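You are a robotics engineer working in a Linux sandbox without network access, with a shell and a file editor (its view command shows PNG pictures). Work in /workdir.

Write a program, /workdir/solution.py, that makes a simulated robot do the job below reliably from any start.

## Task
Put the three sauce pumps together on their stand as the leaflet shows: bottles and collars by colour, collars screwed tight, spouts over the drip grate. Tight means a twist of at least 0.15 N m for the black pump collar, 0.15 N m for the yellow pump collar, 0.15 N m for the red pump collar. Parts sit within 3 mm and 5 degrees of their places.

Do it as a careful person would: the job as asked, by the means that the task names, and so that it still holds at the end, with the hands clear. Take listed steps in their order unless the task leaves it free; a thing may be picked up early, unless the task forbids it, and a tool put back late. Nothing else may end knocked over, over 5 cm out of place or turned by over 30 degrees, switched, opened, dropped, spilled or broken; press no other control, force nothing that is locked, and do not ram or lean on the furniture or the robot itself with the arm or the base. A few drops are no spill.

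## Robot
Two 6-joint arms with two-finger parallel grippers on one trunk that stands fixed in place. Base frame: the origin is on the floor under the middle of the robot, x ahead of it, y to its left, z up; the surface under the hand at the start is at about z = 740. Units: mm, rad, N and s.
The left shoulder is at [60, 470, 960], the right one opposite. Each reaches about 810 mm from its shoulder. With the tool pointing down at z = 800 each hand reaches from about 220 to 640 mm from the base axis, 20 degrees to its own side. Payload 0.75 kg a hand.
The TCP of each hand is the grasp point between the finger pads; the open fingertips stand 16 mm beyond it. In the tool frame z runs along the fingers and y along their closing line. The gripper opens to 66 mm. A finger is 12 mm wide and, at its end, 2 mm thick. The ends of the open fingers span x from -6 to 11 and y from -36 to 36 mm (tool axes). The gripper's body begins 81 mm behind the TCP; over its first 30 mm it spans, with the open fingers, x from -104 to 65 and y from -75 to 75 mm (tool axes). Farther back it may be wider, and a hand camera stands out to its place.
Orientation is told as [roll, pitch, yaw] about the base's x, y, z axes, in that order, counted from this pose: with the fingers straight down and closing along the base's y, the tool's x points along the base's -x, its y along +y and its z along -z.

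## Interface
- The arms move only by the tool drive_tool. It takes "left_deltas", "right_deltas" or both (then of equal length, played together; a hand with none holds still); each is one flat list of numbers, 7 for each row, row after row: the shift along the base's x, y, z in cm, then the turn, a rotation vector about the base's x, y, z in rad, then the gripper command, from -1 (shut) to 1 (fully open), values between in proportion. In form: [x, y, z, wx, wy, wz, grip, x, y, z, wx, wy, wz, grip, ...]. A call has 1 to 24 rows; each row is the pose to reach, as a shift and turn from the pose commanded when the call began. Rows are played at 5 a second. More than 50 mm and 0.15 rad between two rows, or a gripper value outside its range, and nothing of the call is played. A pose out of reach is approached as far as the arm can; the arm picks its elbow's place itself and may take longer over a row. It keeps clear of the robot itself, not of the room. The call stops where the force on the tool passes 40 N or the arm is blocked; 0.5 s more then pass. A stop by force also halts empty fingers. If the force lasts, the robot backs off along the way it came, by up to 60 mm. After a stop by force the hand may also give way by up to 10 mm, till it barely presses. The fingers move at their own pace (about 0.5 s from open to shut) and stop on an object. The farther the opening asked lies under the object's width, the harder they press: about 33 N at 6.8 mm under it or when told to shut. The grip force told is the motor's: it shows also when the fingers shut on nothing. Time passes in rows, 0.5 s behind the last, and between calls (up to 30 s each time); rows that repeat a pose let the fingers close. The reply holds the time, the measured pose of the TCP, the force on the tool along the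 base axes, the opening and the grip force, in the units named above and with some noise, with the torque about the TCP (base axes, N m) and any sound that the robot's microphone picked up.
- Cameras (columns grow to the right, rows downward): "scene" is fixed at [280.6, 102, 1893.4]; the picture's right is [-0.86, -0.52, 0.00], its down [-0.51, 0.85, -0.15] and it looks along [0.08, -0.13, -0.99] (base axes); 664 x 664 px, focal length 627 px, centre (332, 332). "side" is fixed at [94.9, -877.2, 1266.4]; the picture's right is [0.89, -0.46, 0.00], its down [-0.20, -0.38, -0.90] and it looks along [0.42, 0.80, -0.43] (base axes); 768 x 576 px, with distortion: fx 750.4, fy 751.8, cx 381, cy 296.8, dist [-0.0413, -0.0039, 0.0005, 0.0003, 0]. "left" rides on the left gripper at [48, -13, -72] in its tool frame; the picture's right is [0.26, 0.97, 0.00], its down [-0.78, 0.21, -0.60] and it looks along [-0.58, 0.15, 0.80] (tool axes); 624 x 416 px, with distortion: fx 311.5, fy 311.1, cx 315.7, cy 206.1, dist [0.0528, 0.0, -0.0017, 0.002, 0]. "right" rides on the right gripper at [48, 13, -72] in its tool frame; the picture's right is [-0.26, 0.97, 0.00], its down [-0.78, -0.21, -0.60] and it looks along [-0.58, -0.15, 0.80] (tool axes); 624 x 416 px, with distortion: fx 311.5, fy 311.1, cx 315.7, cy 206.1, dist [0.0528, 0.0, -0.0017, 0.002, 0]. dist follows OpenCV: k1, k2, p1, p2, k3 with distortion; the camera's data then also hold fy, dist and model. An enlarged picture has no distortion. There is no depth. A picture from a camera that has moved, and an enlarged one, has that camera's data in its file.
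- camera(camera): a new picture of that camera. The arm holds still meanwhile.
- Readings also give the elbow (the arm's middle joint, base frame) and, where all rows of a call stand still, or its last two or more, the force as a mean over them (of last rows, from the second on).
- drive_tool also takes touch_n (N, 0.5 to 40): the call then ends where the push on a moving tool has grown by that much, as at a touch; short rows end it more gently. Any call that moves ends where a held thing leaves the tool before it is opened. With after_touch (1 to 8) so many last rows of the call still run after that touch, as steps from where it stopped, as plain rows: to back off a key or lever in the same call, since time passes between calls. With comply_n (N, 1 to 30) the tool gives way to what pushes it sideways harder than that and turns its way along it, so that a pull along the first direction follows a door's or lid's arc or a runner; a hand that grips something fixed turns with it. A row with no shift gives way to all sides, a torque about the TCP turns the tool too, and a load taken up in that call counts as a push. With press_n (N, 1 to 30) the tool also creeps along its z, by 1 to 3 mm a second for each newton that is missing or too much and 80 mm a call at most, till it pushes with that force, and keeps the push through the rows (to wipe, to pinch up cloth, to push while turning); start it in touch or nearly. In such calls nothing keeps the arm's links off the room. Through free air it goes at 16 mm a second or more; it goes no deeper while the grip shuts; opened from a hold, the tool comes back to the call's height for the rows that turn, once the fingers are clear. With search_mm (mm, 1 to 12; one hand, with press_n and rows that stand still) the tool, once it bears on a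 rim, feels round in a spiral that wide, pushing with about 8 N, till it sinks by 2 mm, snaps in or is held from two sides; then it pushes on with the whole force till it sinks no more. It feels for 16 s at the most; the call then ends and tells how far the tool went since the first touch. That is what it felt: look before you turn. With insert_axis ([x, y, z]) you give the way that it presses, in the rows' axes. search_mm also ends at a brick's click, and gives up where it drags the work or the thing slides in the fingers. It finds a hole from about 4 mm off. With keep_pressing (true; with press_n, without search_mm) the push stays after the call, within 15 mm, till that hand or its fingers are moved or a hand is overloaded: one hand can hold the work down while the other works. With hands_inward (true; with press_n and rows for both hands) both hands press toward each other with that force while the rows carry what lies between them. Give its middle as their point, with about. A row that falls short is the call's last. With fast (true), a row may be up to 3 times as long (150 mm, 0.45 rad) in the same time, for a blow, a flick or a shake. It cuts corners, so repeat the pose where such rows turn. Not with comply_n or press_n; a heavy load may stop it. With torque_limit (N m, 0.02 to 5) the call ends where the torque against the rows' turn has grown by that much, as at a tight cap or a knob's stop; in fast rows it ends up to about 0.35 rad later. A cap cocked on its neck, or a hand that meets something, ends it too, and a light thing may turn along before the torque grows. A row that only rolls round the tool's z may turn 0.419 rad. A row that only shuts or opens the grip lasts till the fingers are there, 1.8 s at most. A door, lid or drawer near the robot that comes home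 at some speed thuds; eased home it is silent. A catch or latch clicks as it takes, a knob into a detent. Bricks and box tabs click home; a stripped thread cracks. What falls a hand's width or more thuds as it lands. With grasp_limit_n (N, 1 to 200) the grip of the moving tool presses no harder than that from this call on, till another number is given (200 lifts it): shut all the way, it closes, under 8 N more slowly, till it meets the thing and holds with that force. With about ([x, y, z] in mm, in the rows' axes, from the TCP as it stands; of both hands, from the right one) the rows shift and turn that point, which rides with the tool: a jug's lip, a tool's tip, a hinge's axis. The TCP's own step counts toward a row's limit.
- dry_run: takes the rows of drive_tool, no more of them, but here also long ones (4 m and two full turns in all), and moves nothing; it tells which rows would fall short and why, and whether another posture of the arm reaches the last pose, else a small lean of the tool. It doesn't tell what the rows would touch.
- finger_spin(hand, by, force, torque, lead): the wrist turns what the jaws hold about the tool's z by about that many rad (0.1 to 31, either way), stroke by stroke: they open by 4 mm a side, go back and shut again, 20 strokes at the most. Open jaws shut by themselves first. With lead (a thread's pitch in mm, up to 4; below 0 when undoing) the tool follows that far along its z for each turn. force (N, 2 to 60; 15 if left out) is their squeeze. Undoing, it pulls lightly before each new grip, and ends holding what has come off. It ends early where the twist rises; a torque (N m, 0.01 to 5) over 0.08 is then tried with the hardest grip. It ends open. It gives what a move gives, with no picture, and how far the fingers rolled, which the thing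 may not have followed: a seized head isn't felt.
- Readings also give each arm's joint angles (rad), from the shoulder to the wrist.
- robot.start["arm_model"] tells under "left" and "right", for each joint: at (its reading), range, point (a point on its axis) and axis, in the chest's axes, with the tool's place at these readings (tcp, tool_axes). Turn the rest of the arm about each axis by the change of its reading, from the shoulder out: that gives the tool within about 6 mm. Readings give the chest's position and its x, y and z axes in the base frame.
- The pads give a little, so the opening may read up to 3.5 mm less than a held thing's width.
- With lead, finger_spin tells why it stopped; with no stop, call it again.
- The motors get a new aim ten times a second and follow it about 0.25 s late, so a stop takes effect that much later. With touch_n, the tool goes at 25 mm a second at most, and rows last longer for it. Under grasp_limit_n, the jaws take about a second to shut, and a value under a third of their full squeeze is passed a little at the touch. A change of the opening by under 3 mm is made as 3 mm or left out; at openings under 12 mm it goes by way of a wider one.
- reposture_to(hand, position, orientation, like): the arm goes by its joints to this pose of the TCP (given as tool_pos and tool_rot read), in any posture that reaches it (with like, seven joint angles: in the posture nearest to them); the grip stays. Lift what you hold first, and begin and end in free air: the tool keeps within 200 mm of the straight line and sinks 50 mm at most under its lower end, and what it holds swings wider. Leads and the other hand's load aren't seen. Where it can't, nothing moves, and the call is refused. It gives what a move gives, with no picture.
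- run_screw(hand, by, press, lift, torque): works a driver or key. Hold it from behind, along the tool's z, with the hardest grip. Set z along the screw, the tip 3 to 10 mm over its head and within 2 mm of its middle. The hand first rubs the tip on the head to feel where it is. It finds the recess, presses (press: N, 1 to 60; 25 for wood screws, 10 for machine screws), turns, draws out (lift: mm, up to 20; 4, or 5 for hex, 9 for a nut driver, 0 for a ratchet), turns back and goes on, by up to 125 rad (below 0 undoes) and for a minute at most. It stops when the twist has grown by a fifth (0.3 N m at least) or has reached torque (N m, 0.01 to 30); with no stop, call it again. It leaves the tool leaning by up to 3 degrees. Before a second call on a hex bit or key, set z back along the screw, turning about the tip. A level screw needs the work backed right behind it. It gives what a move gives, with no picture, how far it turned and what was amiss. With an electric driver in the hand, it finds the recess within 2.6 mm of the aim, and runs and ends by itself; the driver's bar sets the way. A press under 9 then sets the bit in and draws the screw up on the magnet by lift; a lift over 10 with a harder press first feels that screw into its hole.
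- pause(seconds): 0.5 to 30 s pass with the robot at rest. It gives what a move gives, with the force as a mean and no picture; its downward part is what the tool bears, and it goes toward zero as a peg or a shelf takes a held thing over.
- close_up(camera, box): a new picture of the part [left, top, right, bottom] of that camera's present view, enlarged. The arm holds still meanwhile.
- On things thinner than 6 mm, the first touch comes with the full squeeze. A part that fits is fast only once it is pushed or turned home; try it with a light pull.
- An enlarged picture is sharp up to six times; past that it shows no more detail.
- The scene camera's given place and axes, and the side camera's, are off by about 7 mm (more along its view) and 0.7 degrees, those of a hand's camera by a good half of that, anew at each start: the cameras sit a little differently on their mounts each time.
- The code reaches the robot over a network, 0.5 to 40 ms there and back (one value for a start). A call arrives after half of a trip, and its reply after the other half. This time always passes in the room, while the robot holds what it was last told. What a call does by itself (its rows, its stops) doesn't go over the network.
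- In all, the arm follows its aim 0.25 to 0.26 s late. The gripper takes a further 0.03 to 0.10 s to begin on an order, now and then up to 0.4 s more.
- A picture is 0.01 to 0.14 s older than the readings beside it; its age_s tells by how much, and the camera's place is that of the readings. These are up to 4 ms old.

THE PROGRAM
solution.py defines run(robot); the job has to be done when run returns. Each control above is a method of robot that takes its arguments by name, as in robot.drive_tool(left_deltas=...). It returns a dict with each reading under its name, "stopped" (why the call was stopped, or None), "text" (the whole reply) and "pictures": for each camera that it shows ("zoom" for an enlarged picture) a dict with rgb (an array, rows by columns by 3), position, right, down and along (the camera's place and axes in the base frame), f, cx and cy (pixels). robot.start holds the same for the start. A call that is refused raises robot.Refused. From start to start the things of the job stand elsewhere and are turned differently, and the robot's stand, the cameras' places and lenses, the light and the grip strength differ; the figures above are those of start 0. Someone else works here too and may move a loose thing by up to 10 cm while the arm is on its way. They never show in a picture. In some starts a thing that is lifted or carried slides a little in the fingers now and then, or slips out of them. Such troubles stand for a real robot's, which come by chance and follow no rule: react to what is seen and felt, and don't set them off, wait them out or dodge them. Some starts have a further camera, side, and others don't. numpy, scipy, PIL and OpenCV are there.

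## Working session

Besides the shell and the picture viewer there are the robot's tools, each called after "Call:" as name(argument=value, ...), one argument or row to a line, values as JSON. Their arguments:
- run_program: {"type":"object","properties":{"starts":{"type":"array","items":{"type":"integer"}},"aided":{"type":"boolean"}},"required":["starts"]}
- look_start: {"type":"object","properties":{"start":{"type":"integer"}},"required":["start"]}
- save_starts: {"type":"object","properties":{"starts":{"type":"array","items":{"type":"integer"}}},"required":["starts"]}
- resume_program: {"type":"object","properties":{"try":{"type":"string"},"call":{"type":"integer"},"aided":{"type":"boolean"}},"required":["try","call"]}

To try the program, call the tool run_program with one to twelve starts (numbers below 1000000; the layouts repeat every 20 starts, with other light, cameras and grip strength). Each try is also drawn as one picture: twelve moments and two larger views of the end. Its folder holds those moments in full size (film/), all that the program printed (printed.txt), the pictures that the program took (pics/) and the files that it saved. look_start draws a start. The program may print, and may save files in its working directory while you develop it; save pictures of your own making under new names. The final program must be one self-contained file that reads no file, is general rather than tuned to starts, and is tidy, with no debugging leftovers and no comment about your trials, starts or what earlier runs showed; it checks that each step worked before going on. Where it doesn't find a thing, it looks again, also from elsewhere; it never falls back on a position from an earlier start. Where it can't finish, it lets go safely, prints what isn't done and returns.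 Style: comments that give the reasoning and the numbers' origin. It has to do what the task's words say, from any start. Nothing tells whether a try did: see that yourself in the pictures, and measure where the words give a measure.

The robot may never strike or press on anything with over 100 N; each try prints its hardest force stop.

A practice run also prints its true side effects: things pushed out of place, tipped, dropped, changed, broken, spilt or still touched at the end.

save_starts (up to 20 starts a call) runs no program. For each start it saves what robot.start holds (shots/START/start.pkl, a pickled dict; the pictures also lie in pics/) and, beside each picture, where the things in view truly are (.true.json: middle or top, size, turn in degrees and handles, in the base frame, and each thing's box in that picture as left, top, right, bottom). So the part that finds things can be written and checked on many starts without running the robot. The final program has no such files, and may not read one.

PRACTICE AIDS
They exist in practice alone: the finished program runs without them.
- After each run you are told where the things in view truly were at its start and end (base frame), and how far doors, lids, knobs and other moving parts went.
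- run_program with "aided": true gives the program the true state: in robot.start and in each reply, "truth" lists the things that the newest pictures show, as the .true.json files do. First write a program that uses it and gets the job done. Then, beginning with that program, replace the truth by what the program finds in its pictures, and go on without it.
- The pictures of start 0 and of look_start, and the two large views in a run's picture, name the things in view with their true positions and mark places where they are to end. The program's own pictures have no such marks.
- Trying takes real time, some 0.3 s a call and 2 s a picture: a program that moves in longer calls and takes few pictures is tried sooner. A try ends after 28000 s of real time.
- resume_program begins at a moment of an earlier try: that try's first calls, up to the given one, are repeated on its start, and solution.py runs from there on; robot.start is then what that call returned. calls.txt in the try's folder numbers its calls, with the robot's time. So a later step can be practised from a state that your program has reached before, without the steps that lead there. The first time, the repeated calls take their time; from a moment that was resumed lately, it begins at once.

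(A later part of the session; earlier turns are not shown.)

View /workdir/pics/a.png

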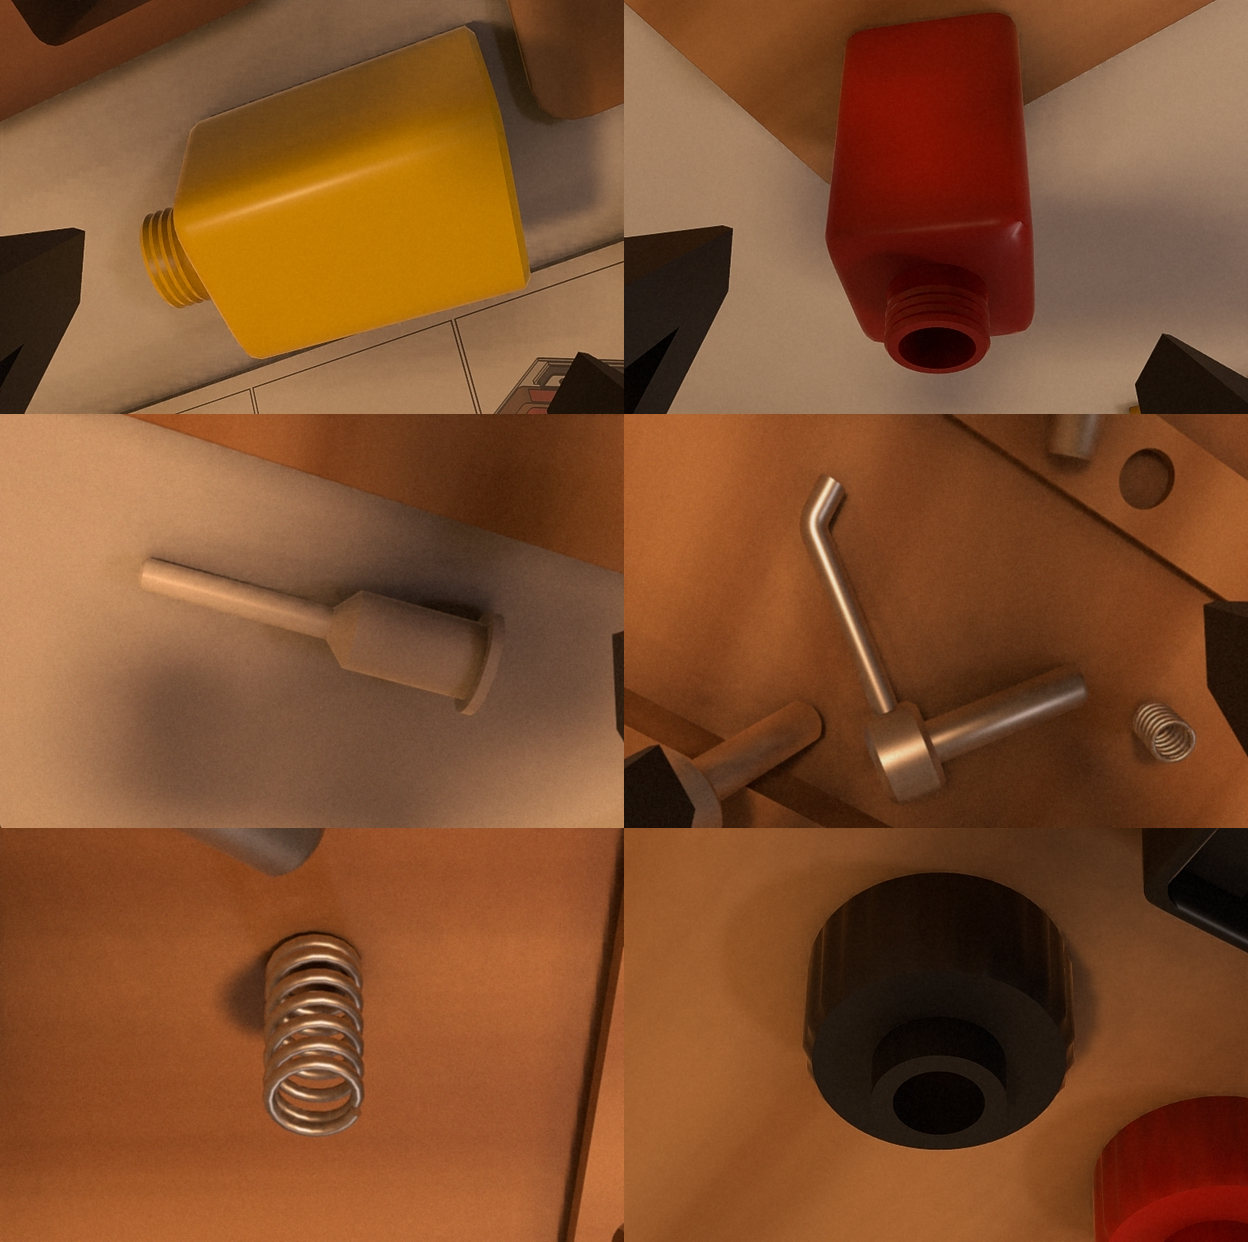

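View /workdir/pics/b.png

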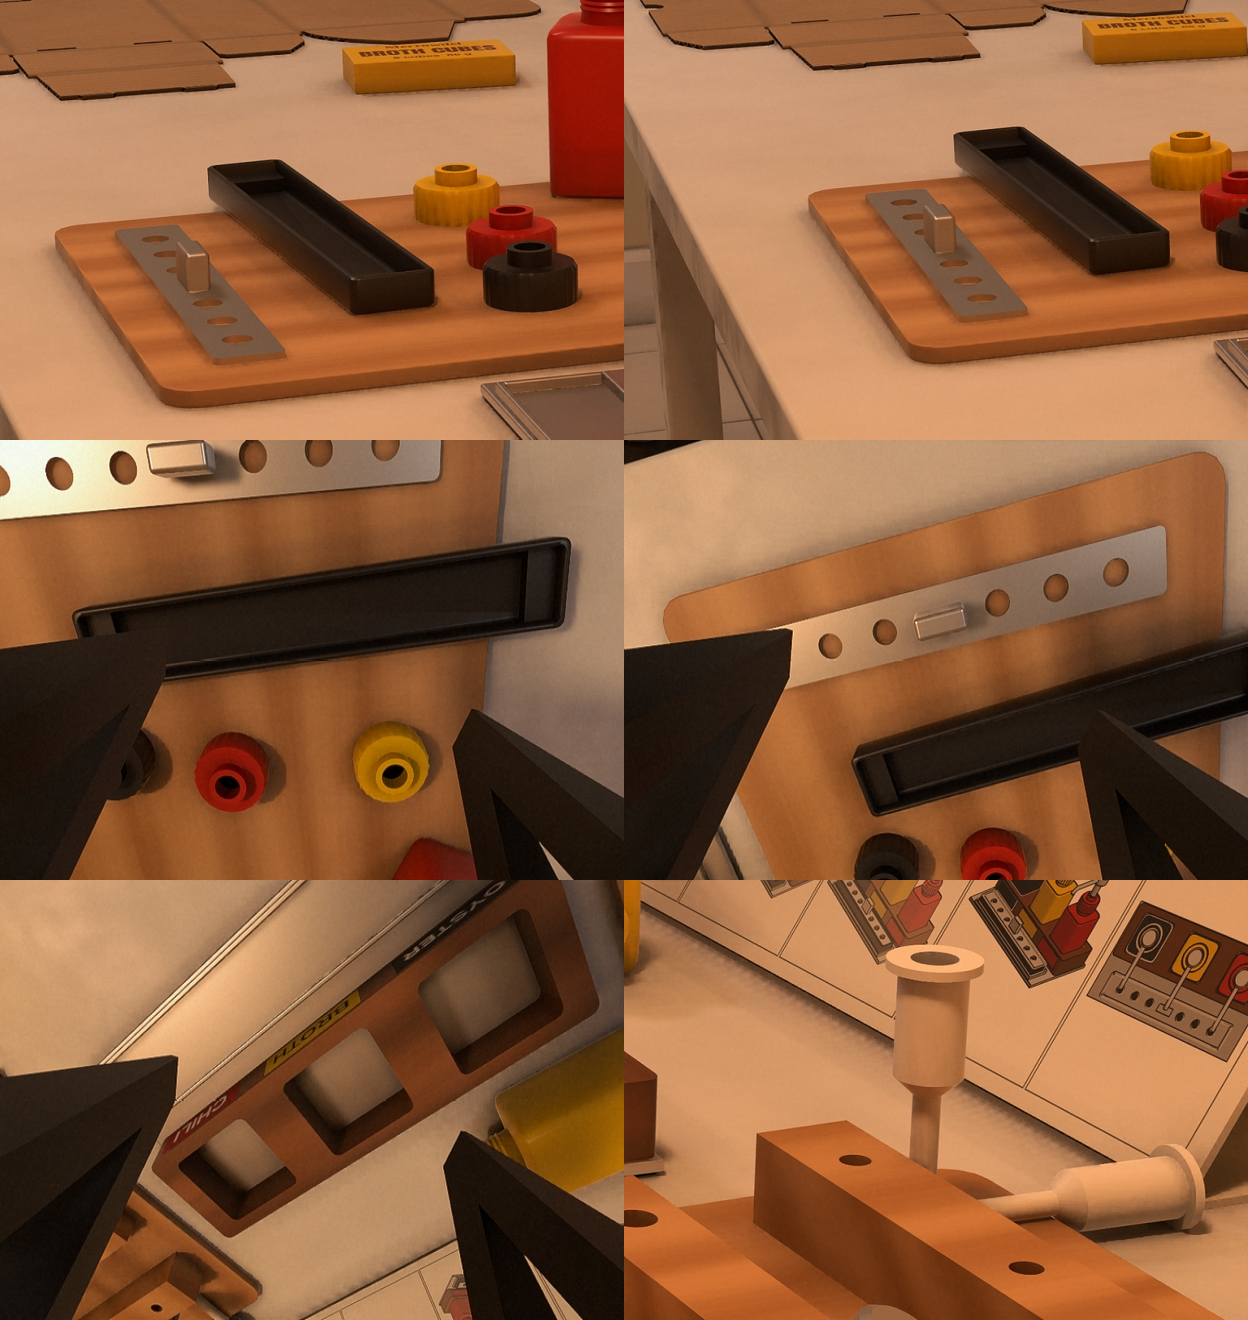

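View /workdir/pics/c.png

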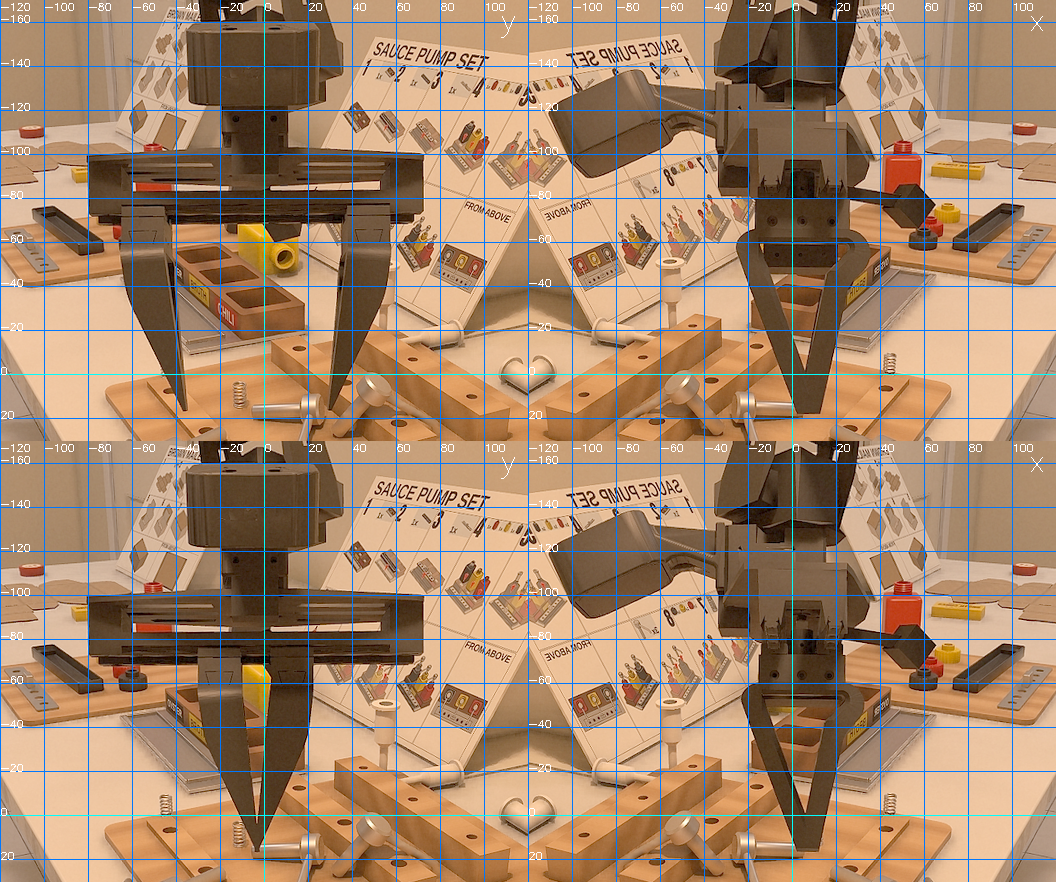

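```bash
cd /workdir; ls; wc -l src/* dev/*.py; cat build.sh
```

```text
build.sh
dev
pics
runs
shots
solution.py
src
start0
  196 src/a_geometry.py
  219 src/b_arm.py
  167 src/c_calibration.py
   14 dev/an1.py
   69 dev/an2.py
   37 dev/an3.py
   14 dev/an4.py
   21 dev/an5.py
    7 dev/an6.py
   38 dev/devtools.py
   35 dev/e1.py
   36 dev/e2.py
   47 dev/e3.py
   35 dev/kin.py
  620 dev/lib.py
    8 dev/v1.py
 1563 total
#!/bin/bash
# ./build.sh            -> final solution.py ; ./build.sh exp.py -> dev solution with experiment
cd /workdir
cat src/*.py dev/devtools.py > dev/lib.py
if [ -z "$1" ]; then cat src/*.py > solution.py; else cat dev/lib.py "$@" > solution.py; fi
python3 -m py_compile solution.py && rm -rf __pycache__
```

```bash
cd /workdir; cat src/a_geometry.py src/b_arm.py
```

```text
import itertools

import cv2
import numpy as np
from scipy.optimize import least_squares
from scipy.spatial import ConvexHull
from scipy.spatial.transform import Rotation

cv2.setNumThreads(1)

# ---------------------------------------------------------------------------
# Poses are 4 x 4 matrices in the base frame; lengths in mm, angles in rad.
# ---------------------------------------------------------------------------

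X, Y, Z = np.eye(3)
DOWN = np.diag([-1.0, 1.0, -1.0])  # the tool's axes at orientation [0, 0, 0]
TABLE = 740.0                      # height of the table top, from the robot's description
rad = np.radians
norm = np.linalg.norm


class Trouble(Exception):
    """A step did not work; the message says what was seen or felt."""


def unit(v):
    v = np.asarray(v, float)
    return v / np.maximum(norm(v, axis=-1, keepdims=True), 1e-12)


def rotation(vector):
    return cv2.Rodrigues(np.asarray(vector, float))[0]


def rotvec(R):
    return Rotation.from_matrix(R).as_rotvec()


def rx(a):
    c, s = np.cos(a), np.sin(a)
    return np.array([[1, 0, 0], [0, c, -s], [0, s, c]])


def ry(a):
    c, s = np.cos(a), np.sin(a)
    return np.array([[c, 0, s], [0, 1, 0], [-s, 0, c]])


def rz(a):
    c, s = np.cos(a), np.sin(a)
    return np.array([[c, -s, 0], [s, c, 0], [0, 0, 1]])


def pose(p=(0, 0, 0), R=np.eye(3)):
    T = np.eye(4)
    T[:3, :3], T[:3, 3] = R, p
    return T


def inverse(T):
    return pose(-T[:3, :3].T @ T[:3, 3], T[:3, :3].T)


def apply(T, points):
    return np.asarray(points) @ T[:3, :3].T + T[:3, 3]


def shifted(T, by):
    return pose(T[:3, 3] + by, T[:3, :3])


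def nudged(T, step):
    """T shifted by step[:3] and turned about its own origin by step[3:] (base axes)."""
    return pose(T[:3, 3] + step[:3], rotation(step[3:]) @ T[:3, :3])


def gap(A, B):
    """The step that takes pose A to pose B."""
    return np.r_[B[:3, 3] - A[:3, 3], rotvec(B[:3, :3] @ A[:3, :3].T)]


def frame(z, x):
    """Axes with this z, and with x as near to the given one as can be."""
    z = unit(z)
    y = unit(np.cross(z, x))
    return np.column_stack([np.cross(y, z), y, z])


def angle(a, b):
    return np.arccos(np.clip(unit(a) @ unit(b), -1, 1))


def heading(v):
    return np.arctan2(v[1], v[0])


def wrap(a, period=2 * np.pi):
    return (a + period / 2) % period - period / 2


# ---------------------------------------------------------------------------
# Kinematics. The lengths and ranges are those of robot.start["arm_model"].
# Joint vectors leave out the fixed third reading, and the left arm's mirrored
# joints are negated, so that one set of formulas serves both arms.
# ---------------------------------------------------------------------------

SIDE = {"left": 1, "right": -1}
MIRROR = {"left": np.array([-1, 1, 1, -1, 1, -1]), "right": np.ones(6)}
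SHOULDER = {hand: np.array([60.0, 470.0 * s, 960.0]) for hand, s in SIDE.items()}
UPPER_ARM = np.array([59.55, 0.0, 300.0])
FOREARM, HAND = 300.0, 199.8
LOWEST = np.array([-3.054, -1.815, 0.035, -3.054, -1.833, -3.054])
HIGHEST = np.array([3.054, 1.222, 3.107, 3.054, 2.199, 3.054])
WRIST_TO_TOOL = ry(np.pi / 2)


def forward(hand, q):
    R = rz(q[0]) @ ry(q[1])
    p = SHOULDER[hand] + R @ UPPER_ARM
    R = R @ ry(q[2] - np.pi / 2)
    p = p + R[:, 0] * FOREARM
    R = R @ rx(q[3]) @ ry(q[4]) @ rx(q[5])
    return pose(p + R[:, 0] * HAND, R @ WRIST_TO_TOOL)


def postures(hand, T):
    """The joint vectors (elbow up, wrist bent either way) that give the tool pose T."""
    wrist = T[:3, 3] - T[:3, 2] * HAND - SHOULDER[hand]
    out, span, upper = np.hypot(*wrist[:2]), norm(wrist), norm(UPPER_ARM)
    if not 60 < span < upper + FOREARM - 1:
        return []
    rise = np.arctan2(wrist[2], out) + np.arccos((upper**2 + span**2 - FOREARM**2) / (2 * upper * span))
    pitch = np.arctan2(upper * np.sin(rise) - wrist[2], out - upper * np.cos(rise))
    waist, shoulder = heading(wrist), np.arctan2(UPPER_ARM[2], UPPER_ARM[0]) - rise
    M = (rz(waist) @ ry(pitch)).T @ T[:3, :3] @ WRIST_TO_TOOL.T
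    bend = np.arccos(np.clip(M[0, 0], -1, 1))
    return [np.array([waist, shoulder, pitch - shoulder + np.pi / 2, np.arctan2(s * M[1, 0], -s * M[2, 0]),
                      s * bend, np.arctan2(s * M[0, 1], s * M[0, 2])]) for s in (1, -1)]


def posture_near(hand, T, like):
    options = [like + wrap(q - like) for q in postures(hand, T)]
    return min(options, key=lambda q: np.abs(q - like).sum(), default=None)


def jacobian(hand, q):
    T = forward(hand, q)
    return np.column_stack([gap(T, forward(hand, q + 1e-5 * d)) / 1e-5 for d in np.eye(6)])


def workable(q, spare=0.08):
    """Inside the ranges, and clear of the stretched elbow and of the straight wrist,
    where small moves of the tool need large ones of the joints."""
    return (q is not None and np.all(q > LOWEST + spare) and np.all(q < HIGHEST - spare)
            and q[2] > 0.36 + spare and abs(q[4]) > 0.17 + spare)


class Picture:
    """A picture without distortion, and the pose of its camera (x right, y down, z along)."""

    def __init__(self, shot, T):
        self.T = T
        self.K = np.array([[shot["f"], 0, shot["cx"]], [0, shot.get("fy", shot["f"]), shot["cy"]], [0, 0, 1.0]])
        self.rgb = np.ascontiguousarray(shot["rgb"], np.uint8)
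        if np.any(shot.get("dist", 0)):
            self.rgb = cv2.undistort(self.rgb, self.K, np.array(shot["dist"], float))
        self.size = np.array(self.rgb.shape[1::-1])

    @property
    def eye(self):
        return self.T[:3, 3]

    def pixels(self, points):
        p = (np.asarray(points) - self.eye) @ self.T[:3, :3]
        return p[..., :2] / np.maximum(p[..., 2:], 1e-3) * self.K.diagonal()[:2] + self.K[:2, 2]

    def rays(self, pixels):
        d = (np.asarray(pixels, float) - self.K[:2, 2]) / self.K.diagonal()[:2]
        return np.concatenate([d, np.ones_like(d[..., :1])], -1) @ self.T[:3, :3].T

    def on_plane(self, pixels, point, normal=Z):
        d = self.rays(pixels)
        return self.eye + d * ((point - self.eye) @ normal / (d @ normal))[..., None]

    def scale(self, point):
        """Pixels per mm at that point."""
        return self.K[0, 0] / ((point - self.eye) @ self.T[:3, 2])

    def inside(self, pixels, border=0):
        return np.all((pixels >= border) & (pixels <= self.size - 1 - border), -1)


def told_pose(shot):
    """The camera's pose as the robot tells it."""
    u, _, vt = np.linalg.svd(np.column_stack([shot["right"], shot["down"], shot["along"]]))
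    return pose(shot["position"], u @ vt)


# ---------------------------------------------------------------------------
# Moving an arm
# ---------------------------------------------------------------------------

OPEN = 66.0


class Arm:
    """One arm. Poses given to it and told by it are true ones: the calibration supplies the
    offsets between the motors' readings and the links, and the place of the hand's camera."""

    def __init__(self, robot, hand):
        self.robot, self.hand = robot, hand
        self.offsets = np.zeros(6)
        self.read(robot.start)
        self.lag = np.zeros(6)  # command minus reading, joint by joint
        self.opening = OPEN     # the opening asked for
        self.told_mount = inverse(forward(hand, self.motors)) @ told_pose(robot.start["pictures"][hand])
        self.mount = self.told_mount

    def read(self, reply):
        """The tool's place is told more finely than the joints, so the two are merged."""
        hand = self.hand
        q = np.array(reply[hand + "_joint angles"], float)[[0, 1, 3, 4, 5, 6]] * MIRROR[hand]
        told = pose(reply[hand + "_tool_pos"], Rotation.from_euler("xyz", reply[hand + "_tool_rot"]).as_matrix() @ DOWN)
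        self.motors = self.motors_for(told, q)
        self.width = reply[hand + "_width"]
        self.reply = reply

    def motors_for(self, told, q):
        weight = np.r_[[10.0] * 3, [1000.0] * 3]  # one over the steps of 0.1 mm and 1 mrad
        A = np.vstack([jacobian(self.hand, q) * weight[:, None], 300 * np.eye(6)])
        b = np.r_[gap(forward(self.hand, q), told) * weight, np.zeros(6)]
        return q + np.linalg.lstsq(A, b, rcond=None)[0]

    @property
    def q(self):
        return self.motors + self.offsets

    @property
    def tool(self):
        return forward(self.hand, self.q)

    def play(self, q):
        """By how much the command leads a joint that moves backward and forward. Measured with
        single-joint steps: lifting against gravity, the shoulder and the elbow trail by an
        amount that grows with the reach; sinking, and in the other joints, it is a few mrad."""
        T = forward(self.hand, q)
        reach = norm((T[:3, 3] - 100 * T[:3, 2] - SHOULDER[self.hand])[:2])
        back = np.array([3, 0.092 * reach, max(7, 0.055 * reach - 14), 5, 4, 4]) / -1000
        ahead = np.array([3, -1, 1, 5, 4, 4]) / 1000
        return back, ahead

    def commands(self, path):
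        """The motor commands that take the links through these joint vectors."""
        lag, before, out = self.lag, self.q, []
        for q in path:
            back, ahead = self.play(q)
            step = q - before
            # A step of under 1.5 mrad does not call for all of the play to be taken up.
            share = np.clip(np.abs(step) / 0.0015, 0, 1) ** 2
            lag = lag + share * (np.where(step > 0, ahead, back) - lag)
            out.append(q - self.offsets + lag)
            before = q
        return out

    def rows(self, commands, openings):
        start = forward(self.hand, self.motors + self.lag)
        flat = []
        for q, opening in zip(commands, openings):
            step = gap(start, forward(self.hand, q))
            flat += [*(step[:3] / 10), *step[3:], np.clip(2 * opening / OPEN - 1, -1, 1)]
        return [float(v) for v in flat]

    def played(self, reply, last_command):
        """Book a call. Where it ended early, the command rests about where the arm does."""
        self.read(reply)
        back, ahead = self.play(self.q)
        if reply["stopped"] or "out of reach" in reply["text"]:
            self.lag = np.zeros(6)
        else:
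            self.lag = np.clip(last_command - self.motors, 1.5 * back - 0.02, ahead + 0.02)

    def drive(self, commands, opening=None, **options):
        """Play motor commands in calls of up to 24 rows; False if a call was stopped."""
        self.opening = self.opening if opening is None else opening
        for first in range(0, len(commands), 24):
            part = commands[first:first + 24]
            rows = self.rows(part, [self.opening] * len(part))
            reply = self.robot.drive_tool(**{self.hand + "_deltas": rows}, **options)
            self.played(reply, part[-1])
            if reply["stopped"]:
                return False
        return True

    def spaced(self, corners, pace=1.0):
        """Joint vectors along these corners, spaced for rows: at most 38 mm and 0.11 rad, which
        leaves room under the limits (50 mm, 0.15 rad) for the play to be taken up, and with
        shorter steps at both ends so that the soft arm does not swing."""
        corners = [self.q, *corners]
        dense = [corners[0]]
        for a, b in zip(corners, corners[1:]):
            dense += list(np.linspace(a, b, 2 + int(np.abs(b - a).max() / 0.1))[1:])
        tools = [forward(self.hand, q) for q in dense]
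        length = [0.0]
        for i in range(1, len(dense)):
            step = gap(tools[i - 1], tools[i])
            length.append(length[-1] + 1e-9 + max(norm(step[:3]) / 38, norm(step[3:]) / 0.11,
                                                  np.abs(dense[i] - dense[i - 1]).max() / 0.22) / pace)
        total = length[-1]
        if total < 0.4:
            return [dense[-1]]
        middle = np.linspace(0, total, 1 + int(np.ceil(total)))
        at = np.r_[middle[1] * 0.35, middle[1:-1], total - middle[1] * 0.35, total]
        return list(np.column_stack([np.interp(at, length, column) for column in np.transpose(dense)]))

    def follow(self, corners, pace=1.0, opening=None, **options):
        return self.drive(self.within_limits(self.commands(self.spaced(corners, pace))), opening, **options)

    def within_limits(self, commands):
        """Split any row that taking up the play has made too long."""
        out, before = [], self.motors + self.lag
        for q in commands:
            step = gap(forward(self.hand, before), forward(self.hand, q))
            count = 1 + int(max(norm(step[:3]) / 47, norm(step[3:]) / 0.14))
            out += list(np.linspace(before, q, count + 1)[1:])
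            before = q
        return out

    def line(self, T, start=None):
        """Joint vectors along the straight way to T; None where the arm cannot follow it."""
        q = self.q if start is None else start
        origin = forward(self.hand, q)
        step = gap(origin, T)
        count = 1 + int(max(norm(step[:3]) / 15, norm(step[3:]) / 0.1))
        path = []
        for i in range(1, count + 1):
            before, q = q, posture_near(self.hand, nudged(origin, step * i / count), q)
            if not workable(q, 0.0) or np.abs(q - before).max() > 0.6:
                return None
            path.append(q)
        return path

    def straight(self, T, pace=1.0, opening=None, **options):
        path = self.line(T)
        if path is None:
            raise Trouble(f"the {self.hand} arm cannot go straight to {np.round(T[:3, 3])}")
        return self.follow(path, pace, opening, **options)

    def settle(self, T, within=0.6, tries=5, point=np.zeros(3)):
        """Correct the pose until this point of the tool is within so many mm of its place (three
        times that in height). Small corrections are lost in the joints' play, so each one backs
        off by the play and comes in from the same side; what is left then is the same each
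        time, and is taken off the next command."""
        goal = posture_near(self.hand, T, self.q)
        if goal is None:
            return False
        back, ahead = self.play(goal)
        for attempt in range(tries + 1):
            miss = gap(self.tool, T)
            if norm((apply(T, point) - apply(self.tool, point)) / [1, 1, 3]) < within and norm(miss[3:]) < 0.02:
                return True
            if attempt == tries:
                return False
            if attempt == 0:
                aim = forward(self.hand, goal - self.offsets + ahead)
            else:
                aim = nudged(aim, miss * ([0.8] * 3 + [0.4] * 3))
            command = posture_near(self.hand, aim, goal - self.offsets)
            if command is None:
                return False
            self.drive(self.within_limits([command + 1.2 * (back - ahead) * share for share in (1, 1, 0.6, 0.3, 0.1, 0)]))

    def reposture(self, q):
        """Go by the joints, which may take the wrist through its straight position."""
        motors = q - self.offsets
        T = forward(self.hand, motors)
        reply = self.robot.reposture_to(
            hand=self.hand, position=T[:3, 3].tolist(), like=np.insert(motors * MIRROR[self.hand], 2, 0).tolist(),
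            orientation=Rotation.from_matrix(T[:3, :3] @ DOWN).as_euler("xyz").tolist())
        self.played(reply, motors)
        return not reply["stopped"]

    def grip(self, opening, **options):
        return self.drive([self.motors + self.lag], opening, **options)

    def picture(self, box=None):
        if box is None:
            shot = self.robot.camera(camera=self.hand)["pictures"][self.hand]
        else:
            shot = self.robot.close_up(camera=self.hand, box=[float(v) for v in box])["pictures"]["zoom"]
        # The arm creeps a little between calls; the picture's own pose tells where it was.
        motors = self.motors_for(told_pose(shot) @ inverse(self.told_mount), self.motors)
        self.lag, self.motors = self.lag + self.motors - motors, motors
        picture = Picture(shot, self.tool @ self.mount)
        picture.motors, picture.tool, picture.hand, picture.width = motors, self.tool, self.hand, self.width
        return picture


def follow_together(moves):
    """Both arms go through their joint vectors at once; moves maps each arm to its corners."""
    plans = {arm: arm.within_limits(arm.commands(arm.spaced(corners))) for arm, corners in moves.items()}
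    count = max(map(len, plans.values())) + 1
    plans = {arm: plan + plan[-1:] * (count - len(plan)) for arm, plan in plans.items()}
    for first in range(0, count, 24):
        parts = {arm: plan[first:first + 24] for arm, plan in plans.items()}
        rows = {arm.hand + "_deltas": arm.rows(part, [arm.opening] * len(part)) for arm, part in parts.items()}
        reply = next(iter(moves)).robot.drive_tool(**rows)
        for arm, part in parts.items():
            arm.played(reply, part[-1])
        if reply["stopped"]:
            raise Trouble("an arm was stopped in free air: " + str(reply["stopped"]))


def parked(hand):
    """Folded and turned outward, where the arm hides nothing on the table from the scene camera."""
    return np.array([1.3 * SIDE[hand], -0.4, 1.95, 0.0, 1.59, 0.0])
```

```bash
cd /workdir; cat src/c_calibration.py dev/devtools.py dev/v1.py dev/e3.py
```

```text
# ---------------------------------------------------------------------------
# Calibration. The hands lie degrees off their readings, but constant offsets of
# the joints and of the cameras' mounts explain that to a third of a pixel. They
# are found by looking at the leaflet's print from several postures.
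# ---------------------------------------------------------------------------

class SceneCamera:
    def __init__(self, robot):
        self.robot = robot
        self.whole = Picture(robot.start["pictures"]["scene"], told_pose(robot.start["pictures"]["scene"]))

    def picture(self, centre=None, half=None):
        """The whole view, or an enlargement that shows half (mm) to all sides of a point."""
        whole = self.whole
        if centre is None:
            return Picture(self.robot.camera(camera="scene")["pictures"]["scene"], whole.T)
        # Past six times an enlargement shows nothing more.
        reach = np.clip(half * whole.scale(centre), whole.size.min() / 12, whole.size.min() / 2)
        middle = np.clip(whole.pixels(centre), reach, whole.size - reach)
        box = [float(v) for v in np.r_[middle - reach, middle + reach]]
        return Picture(self.robot.close_up(camera="scene", box=box)["pictures"]["zoom"], whole.T)


def grey(rgb):
    return cv2.normalize(cv2.cvtColor(rgb, cv2.COLOR_RGB2GRAY), None, 0, 255, cv2.NORM_MINMAX)


def find_leaflet(picture):
    """The middle of the densest cluster of corners behind the parts: that is the print."""
    corners = cv2.goodFeaturesToTrack(grey(picture.rgb), 1500, 0.02, 3).reshape(-1, 2)
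    points = picture.on_plane(corners, Z * (TABLE + 100))
    points = points[(points[:, 0] > 600) & (np.abs(points[:, 1]) < 600)]
    if len(points) < 50:
        raise Trouble("the leaflet is not in the scene camera's picture")
    middle = points[np.argmax([(norm(points - p, axis=1) < 130).sum() for p in points])]
    for _ in range(5):
        middle = points[norm(points - middle, axis=1) < 200].mean(0)
    return middle


class Calibration:
    # Unknowns: the leaflet's plane (lean, heading, x), the scene camera's error, then for each
    # arm its joints' offsets and its camera's error. Their spreads are the robot's stated ones.
    SPREAD = np.r_[0.2, 0.3, 60, [7] * 3, [0.01] * 3,
                   np.tile(np.r_[0.02, 0.008, 0.008, 0.04, 0.04, 0.04, [3] * 3, [0.006] * 3], 2)]

    def __init__(self, scene, arms):
        self.scene, self.arms = scene, arms
        self.told = scene.whole.T
        self.middle = find_leaflet(scene.picture())
        self.print = scene.picture(self.middle, 250)
        self.grey = grey(self.print.rgb)
        self.sift = cv2.SIFT_create(1500, contrastThreshold=0.02)
        self.keys = self.sift.detectAndCompute(self.grey, None)
        self.views = []
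        self.x = np.zeros(len(self.SPREAD))

    def plane(self, x):
        lean, turn = 1.1 + x[0], x[1]  # the leaflet leans back at about 63 degrees
        return self.middle + X * x[2], rz(turn) @ ry(-lean) @ Z

    def on_leaflet(self, pixels, x):
        self.print.T = nudged(self.told, x[3:9])
        return self.print.on_plane(pixels, *self.plane(x))

    def of_arm(self, hand, x):
        own = x[9:21] if hand == "left" else x[21:33]
        return own[:6], nudged(self.arms[hand].told_mount, own[6:])

    def predicted(self, picture, pixels, x):
        offsets, mount = self.of_arm(picture.hand, x)
        picture.T = forward(picture.hand, picture.motors + offsets) @ mount
        return picture.pixels(self.on_leaflet(pixels, x))

    def match(self, picture):
        """Corners of the print and where this picture shows them; None if too few are found."""
        square = self.print.pixels(self.middle) + 100 * np.float32([[-1, -1], [1, -1], [1, 1], [-1, 1]])
        H = cv2.getPerspectiveTransform(np.float32(square), np.float32(self.predicted(picture, square, self.x)))
        view = grey(picture.rgb)

        def warped():
            return cv2.warpPerspective(view, H, self.grey.shape[::-1], flags=cv2.WARP_INVERSE_MAP | cv2.INTER_CUBIC)

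        keys, descriptors = self.sift.detectAndCompute(warped(), None)
        if len(keys) < 20:
            return None
        pairs = [a for a, b in cv2.BFMatcher().knnMatch(descriptors, self.keys[1], 2) if a.distance < 0.85 * b.distance]
        here = np.array([self.keys[0][m.trainIdx].pt for m in pairs]).reshape(-1, 2)
        there = np.array([keys[m.queryIdx].pt for m in pairs]).reshape(-1, 2)
        if len(here) < 14:
            return None
        correction, good = cv2.findHomography(here, there, cv2.USAC_MAGSAC, 3.0, maxIters=20000)
        if correction is None or good.sum() < 12:
            return None
        H = H @ correction
        # Key points are coarse; patches of the print, correlated, are good to a tenth of a pixel.
        soft = cv2.GaussianBlur(self.grey, (0, 0), 1.2)
        corners = cv2.goodFeaturesToTrack(soft, 400, 0.05, 8).reshape(-1, 2).astype(int)
        corners = corners[self.print.inside(corners, 20)]
        for _ in range(2):
            flat, found = warped(), []
            for u, v in corners:
                s = cv2.matchTemplate(flat[v - 18:v + 19, u - 18:u + 19], soft[v - 12:v + 13, u - 12:u + 13],
                                      cv2.TM_CCOEFF_NORMED)
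                j, i = np.unravel_index(s.argmax(), s.shape)
                if s[j, i] > 0.8 and 0 < i < 12 and 0 < j < 12:
                    found.append([u, v, u + i - 6 + peak(*s[j, i - 1:i + 2]), v + j - 6 + peak(*s[j - 1:j + 2, i])])
            if len(found) < 50:
                return None
            here, there = np.array(found)[:, :2], cv2.perspectiveTransform(np.array(found)[None, :, 2:], H)[0]
            H, good = cv2.findHomography(here, there, cv2.RANSAC, 0.7)
            if H is None or good.sum() < 45:
                return None
        keep = np.flatnonzero(good)
        keep = keep[np.linspace(0, len(keep) - 1, 40).astype(int)]
        return picture, here[keep], there[keep]

    def misses(self, x):
        return [self.predicted(picture, here, x) - there for picture, here, there in self.views]

    def solve(self):
        def residuals(y):
            # A view's corners share most of their error, so each counts as good to one pixel only.
            return np.concatenate([m.ravel() for m in self.misses(y * self.SPREAD)] + [y])

        self.x = least_squares(residuals, self.x / self.SPREAD, max_nfev=12).x * self.SPREAD
        self.scene.whole.T = nudged(self.told, self.x[3:9])
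        for hand, arm in self.arms.items():
            arm.offsets, arm.mount = self.of_arm(hand, self.x)

    def posture(self, arm, place, roll):
        """The arm's camera at this place relative to the leaflet, with the print in the upper
        half of its picture, which the fingers leave free."""
        middle = self.plane(self.x)[0]
        eye = np.array([middle[0] - place[0], SIDE[arm.hand] * place[1], place[2]])
        camera = frame(middle - eye, np.cross(Z, middle - eye)) @ rz(SIDE[arm.hand] * roll) @ rx(-0.3)
        options = postures(arm.hand, pose(eye, camera) @ inverse(arm.mount))
        return options[0] if options and workable(options[0]) else None

    def run(self):
        # Back from the leaflet, out to the arm's side, height, and roll. These bend each joint
        # differently, and keep the fingers 60 mm over the bottles and the hands apart.
        stations = [(430, 380, 1090, 0.0), (300, 430, 1060, -0.7), (230, 300, 1120, 0.5), (330, 190, 1030, -0.5),
                    (440, 170, 1100, 0.6), (470, 260, 1030, -0.2), (350, 300, 1180, 0.8), (300, 220, 1100, 0.0),
                    (400, 320, 1040, 0.4), (360, 260, 1130, -0.4)]
        for *place, roll in stations:
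            moves = {arm: [q] for arm in self.arms.values() if (q := self.posture(arm, place, roll)) is not None}
            if not moves:
                continue
            follow_together(moves)
            matches = [self.match(arm.picture()) for arm in moves]
            self.views += [m for m in matches if m]
            counts = [sum(view[0].hand == hand for view in self.views) for hand in self.arms]
            if any(matches) and (max(counts) <= 2 or min(counts) >= 6):
                self.solve()
            if min(counts) >= 6:
                break
        if min(sum(view[0].hand == hand for view in self.views) for hand in self.arms) < 4:
            raise Trouble("the hands' cameras did not see the leaflet often enough")
        self.solve()


def peak(before, at, after):
    """Where a parabola through three neighbouring values has its top."""
    return 0.5 * (before - after) / min(before - 2 * at + after, -1e-9)


# ---- dev only ----
import pickle, time, os, sys
class Rec:
    """Wraps the robot: logs calls, times and truth."""
    def __init__(self, robot):
        self._r=robot; self.start=robot.start; self.Refused=robot.Refused; self.n=0; self.log=open('trace.txt','a'); self.t=robot.start.get('t',0); self.truth=robot.start.get('truth')
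    def __getattr__(self,name):
        f=getattr(self._r,name)
        def call(**kw):
            self.n+=1
            r=f(**kw)
            self.t=r.get('t',self.t)
            if r.get('truth'): self.truth=r['truth']
            extra=[l for l in r['text'].split('\n') if not l.startswith(('left_','right_','t:','chest','left joints allow','right joints allow'))]
            opts={k:(v if not k.endswith('deltas') else len(v)//7) for k,v in kw.items() if k not in('box','like','orientation')}
            hs=[h for h in SIDE if h+'_deltas' in kw or kw.get('hand')==h]
            st=' '.join(f"{h[0]}:{r[h+'_tool_pos']} F{r[h+'_wrist_force']} w{r[h+'_width']}" for h in hs if h+'_tool_pos' in r)
            self.log.write(f"#{self.n} t{self.t} {name} {opts} {st} {r['stopped'] or ''} {extra if name not in ('camera','close_up') else ''}\n"); self.log.flush()
            return r
        return call
def plain(o):
    if isinstance(o,Picture): return {'__pic__':{k:plain(v) for k,v in o.__dict__.items() if k in ('T','K','rgb','size','motors','tool','hand','width')}}
    if isinstance(o,dict): return {k:plain(v) for k,v in o.items()}
    if isinstance(o,(list,tuple)): return [plain(v) for v in o]
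    return o
def unplain(o):
    if isinstance(o,dict) and '__pic__' in o:
        p=Picture.__new__(Picture); p.__dict__.update(o['__pic__']); return p
    if isinstance(o,dict): return {k:unplain(v) for k,v in o.items()}
    if isinstance(o,list): return [unplain(v) for v in o]
    return o
def save(name,obj):
    pickle.dump(plain(obj),open(name+'.pkl','wb'))
def load(f): return unplain(pickle.load(open(f,'rb')))
def cal_state(scene,arms): return dict(scene=scene.whole.T,**{h:(a.offsets,a.mount,a.told_mount) for h,a in arms.items()})
np.set_printoptions(precision=2,suppress=True,linewidth=170)
import sys; sys.path.insert(0,'dev')
from lib import *
def grid(ims,cols,name='a',size=None):
    ims=[cv2.resize(i,size,interpolation=cv2.INTER_AREA) if size else i for i in ims]
    h=max(i.shape[0] for i in ims); w=max(i.shape[1] for i in ims)
    out=np.zeros((h*((len(ims)+cols-1)//cols),w*cols,3),np.uint8)
    for k,i in enumerate(ims): out[k//cols*h:k//cols*h+i.shape[0],k%cols*w:k%cols*w+i.shape[1]]=i
    cv2.imwrite(f'/workdir/pics/{name}.png',out[:,:,::-1])
def run(robot):
    robot=Rec(robot)
    arms={h:Arm(robot,h) for h in SIDE}; scene=SceneCamera(robot)
    for h,a in arms.items(): a.reposture(parked(h))
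    c=Calibration(scene,arms); c.run()
    follow_together({a:[parked(h)] for h,a in arms.items()})
    side=Picture(robot.start['pictures']['side'],told_pose(robot.start['pictures']['side']))
    def box(P,p,half):
        r=max(half*P.scale(p),P.size[1]/12); u=P.pixels(p); r=np.array([r*P.size[0]/P.size[1],r])
        u=np.clip(u,r,P.size-r); return [float(v) for v in np.r_[u-r,u+r]]
    def sidepic(p,half): return Picture(robot.close_up(camera='side',box=box(side,p,half))['pictures']['zoom'],side.T)
    things={'stand':((531,98,757),120),'ybot':((659,192,767),60),'kbot':((701,349,795),65),'rbot':((615,504,799),65),'barrel':((625,-129,794),55),'barrel2':((709,-269,749),55),
      'head':((459,-237,755),55),'spring':((453,-170,759),25),'kcol':((519,328,760),30),'gutter':((456,441,756),100),'grate':((393,390,758),100),'rack':((520,-220,760),160)}
    out={k:[] for k in things}
    for k,(p,half) in things.items():
        p=np.array(p,float); out[k]+=[scene.picture(p,half*1.2),sidepic(p,half)]
    for k,(p,half) in things.items():
        p=np.array(p,float); a=arms['left' if p[1]>0 else 'right']; az0=heading(p-SHOULDER[a.hand])
        for daz,tilt in ((0,.15),(.9,.8),(-.9,.8)):
            for t in np.arange(tilt,1.2,.1):
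                d=rz(az0+daz)@ry(-t)@-Z; done=False
                for dist in np.arange(max(170,2.2*half),500,15):
                    T=pose(p-d*dist,frame(d,rz(az0+daz)@Y)@rx(-.3))@inverse(a.mount)
                    if T[2,3]>(900 if a.hand=='left' else 880) and T[0,3]<670: done=True; break
                q=postures(a.hand,T)
                if done and q and workable(q[0]): break
            else: continue
            a.follow([q[0]]); a.grip(66)
            P=Picture(robot.start['pictures'][a.hand],a.tool@a.mount)
            out[k].append(a.picture(box(P,p,half)))
        if k in ('rbot','kcol','grate','spring','rack'): a.follow([parked(a.hand)])
    g=[]
    a=arms['right']; p=np.array([330,-480,930.])
    v=unit(p-side.eye); dn=unit(-Z+v*(v@Z))
    for R in (frame(dn,v),frame(dn,np.cross(v,dn)),frame(dn,-np.cross(v,dn))):
        q=[q for q in postures('right',pose(p,R)) if workable(q)]
        if not q: continue
        a.reposture(q[0])
        for w in (66,0):
            a.grip(w); P=sidepic(p-dn*60,120); P.tool=a.tool; P.width=a.width; g.append(P)
            P=sidepic(p-dn*10,40); P.tool=a.tool; P.width=a.width; g.append(P)
    f=[]
    for h,a in arms.items():
        a.reposture(postures(h,pose([450,SIDE[h]*250,1000],ry(-.9)@DOWN))[0])
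        for w in (66,40,20,0):
            a.grip(w); a.grip(w); f.append(a.picture())
    save('data',dict(cal=cal_state(scene,arms),out=out,g=g,f=f))
```

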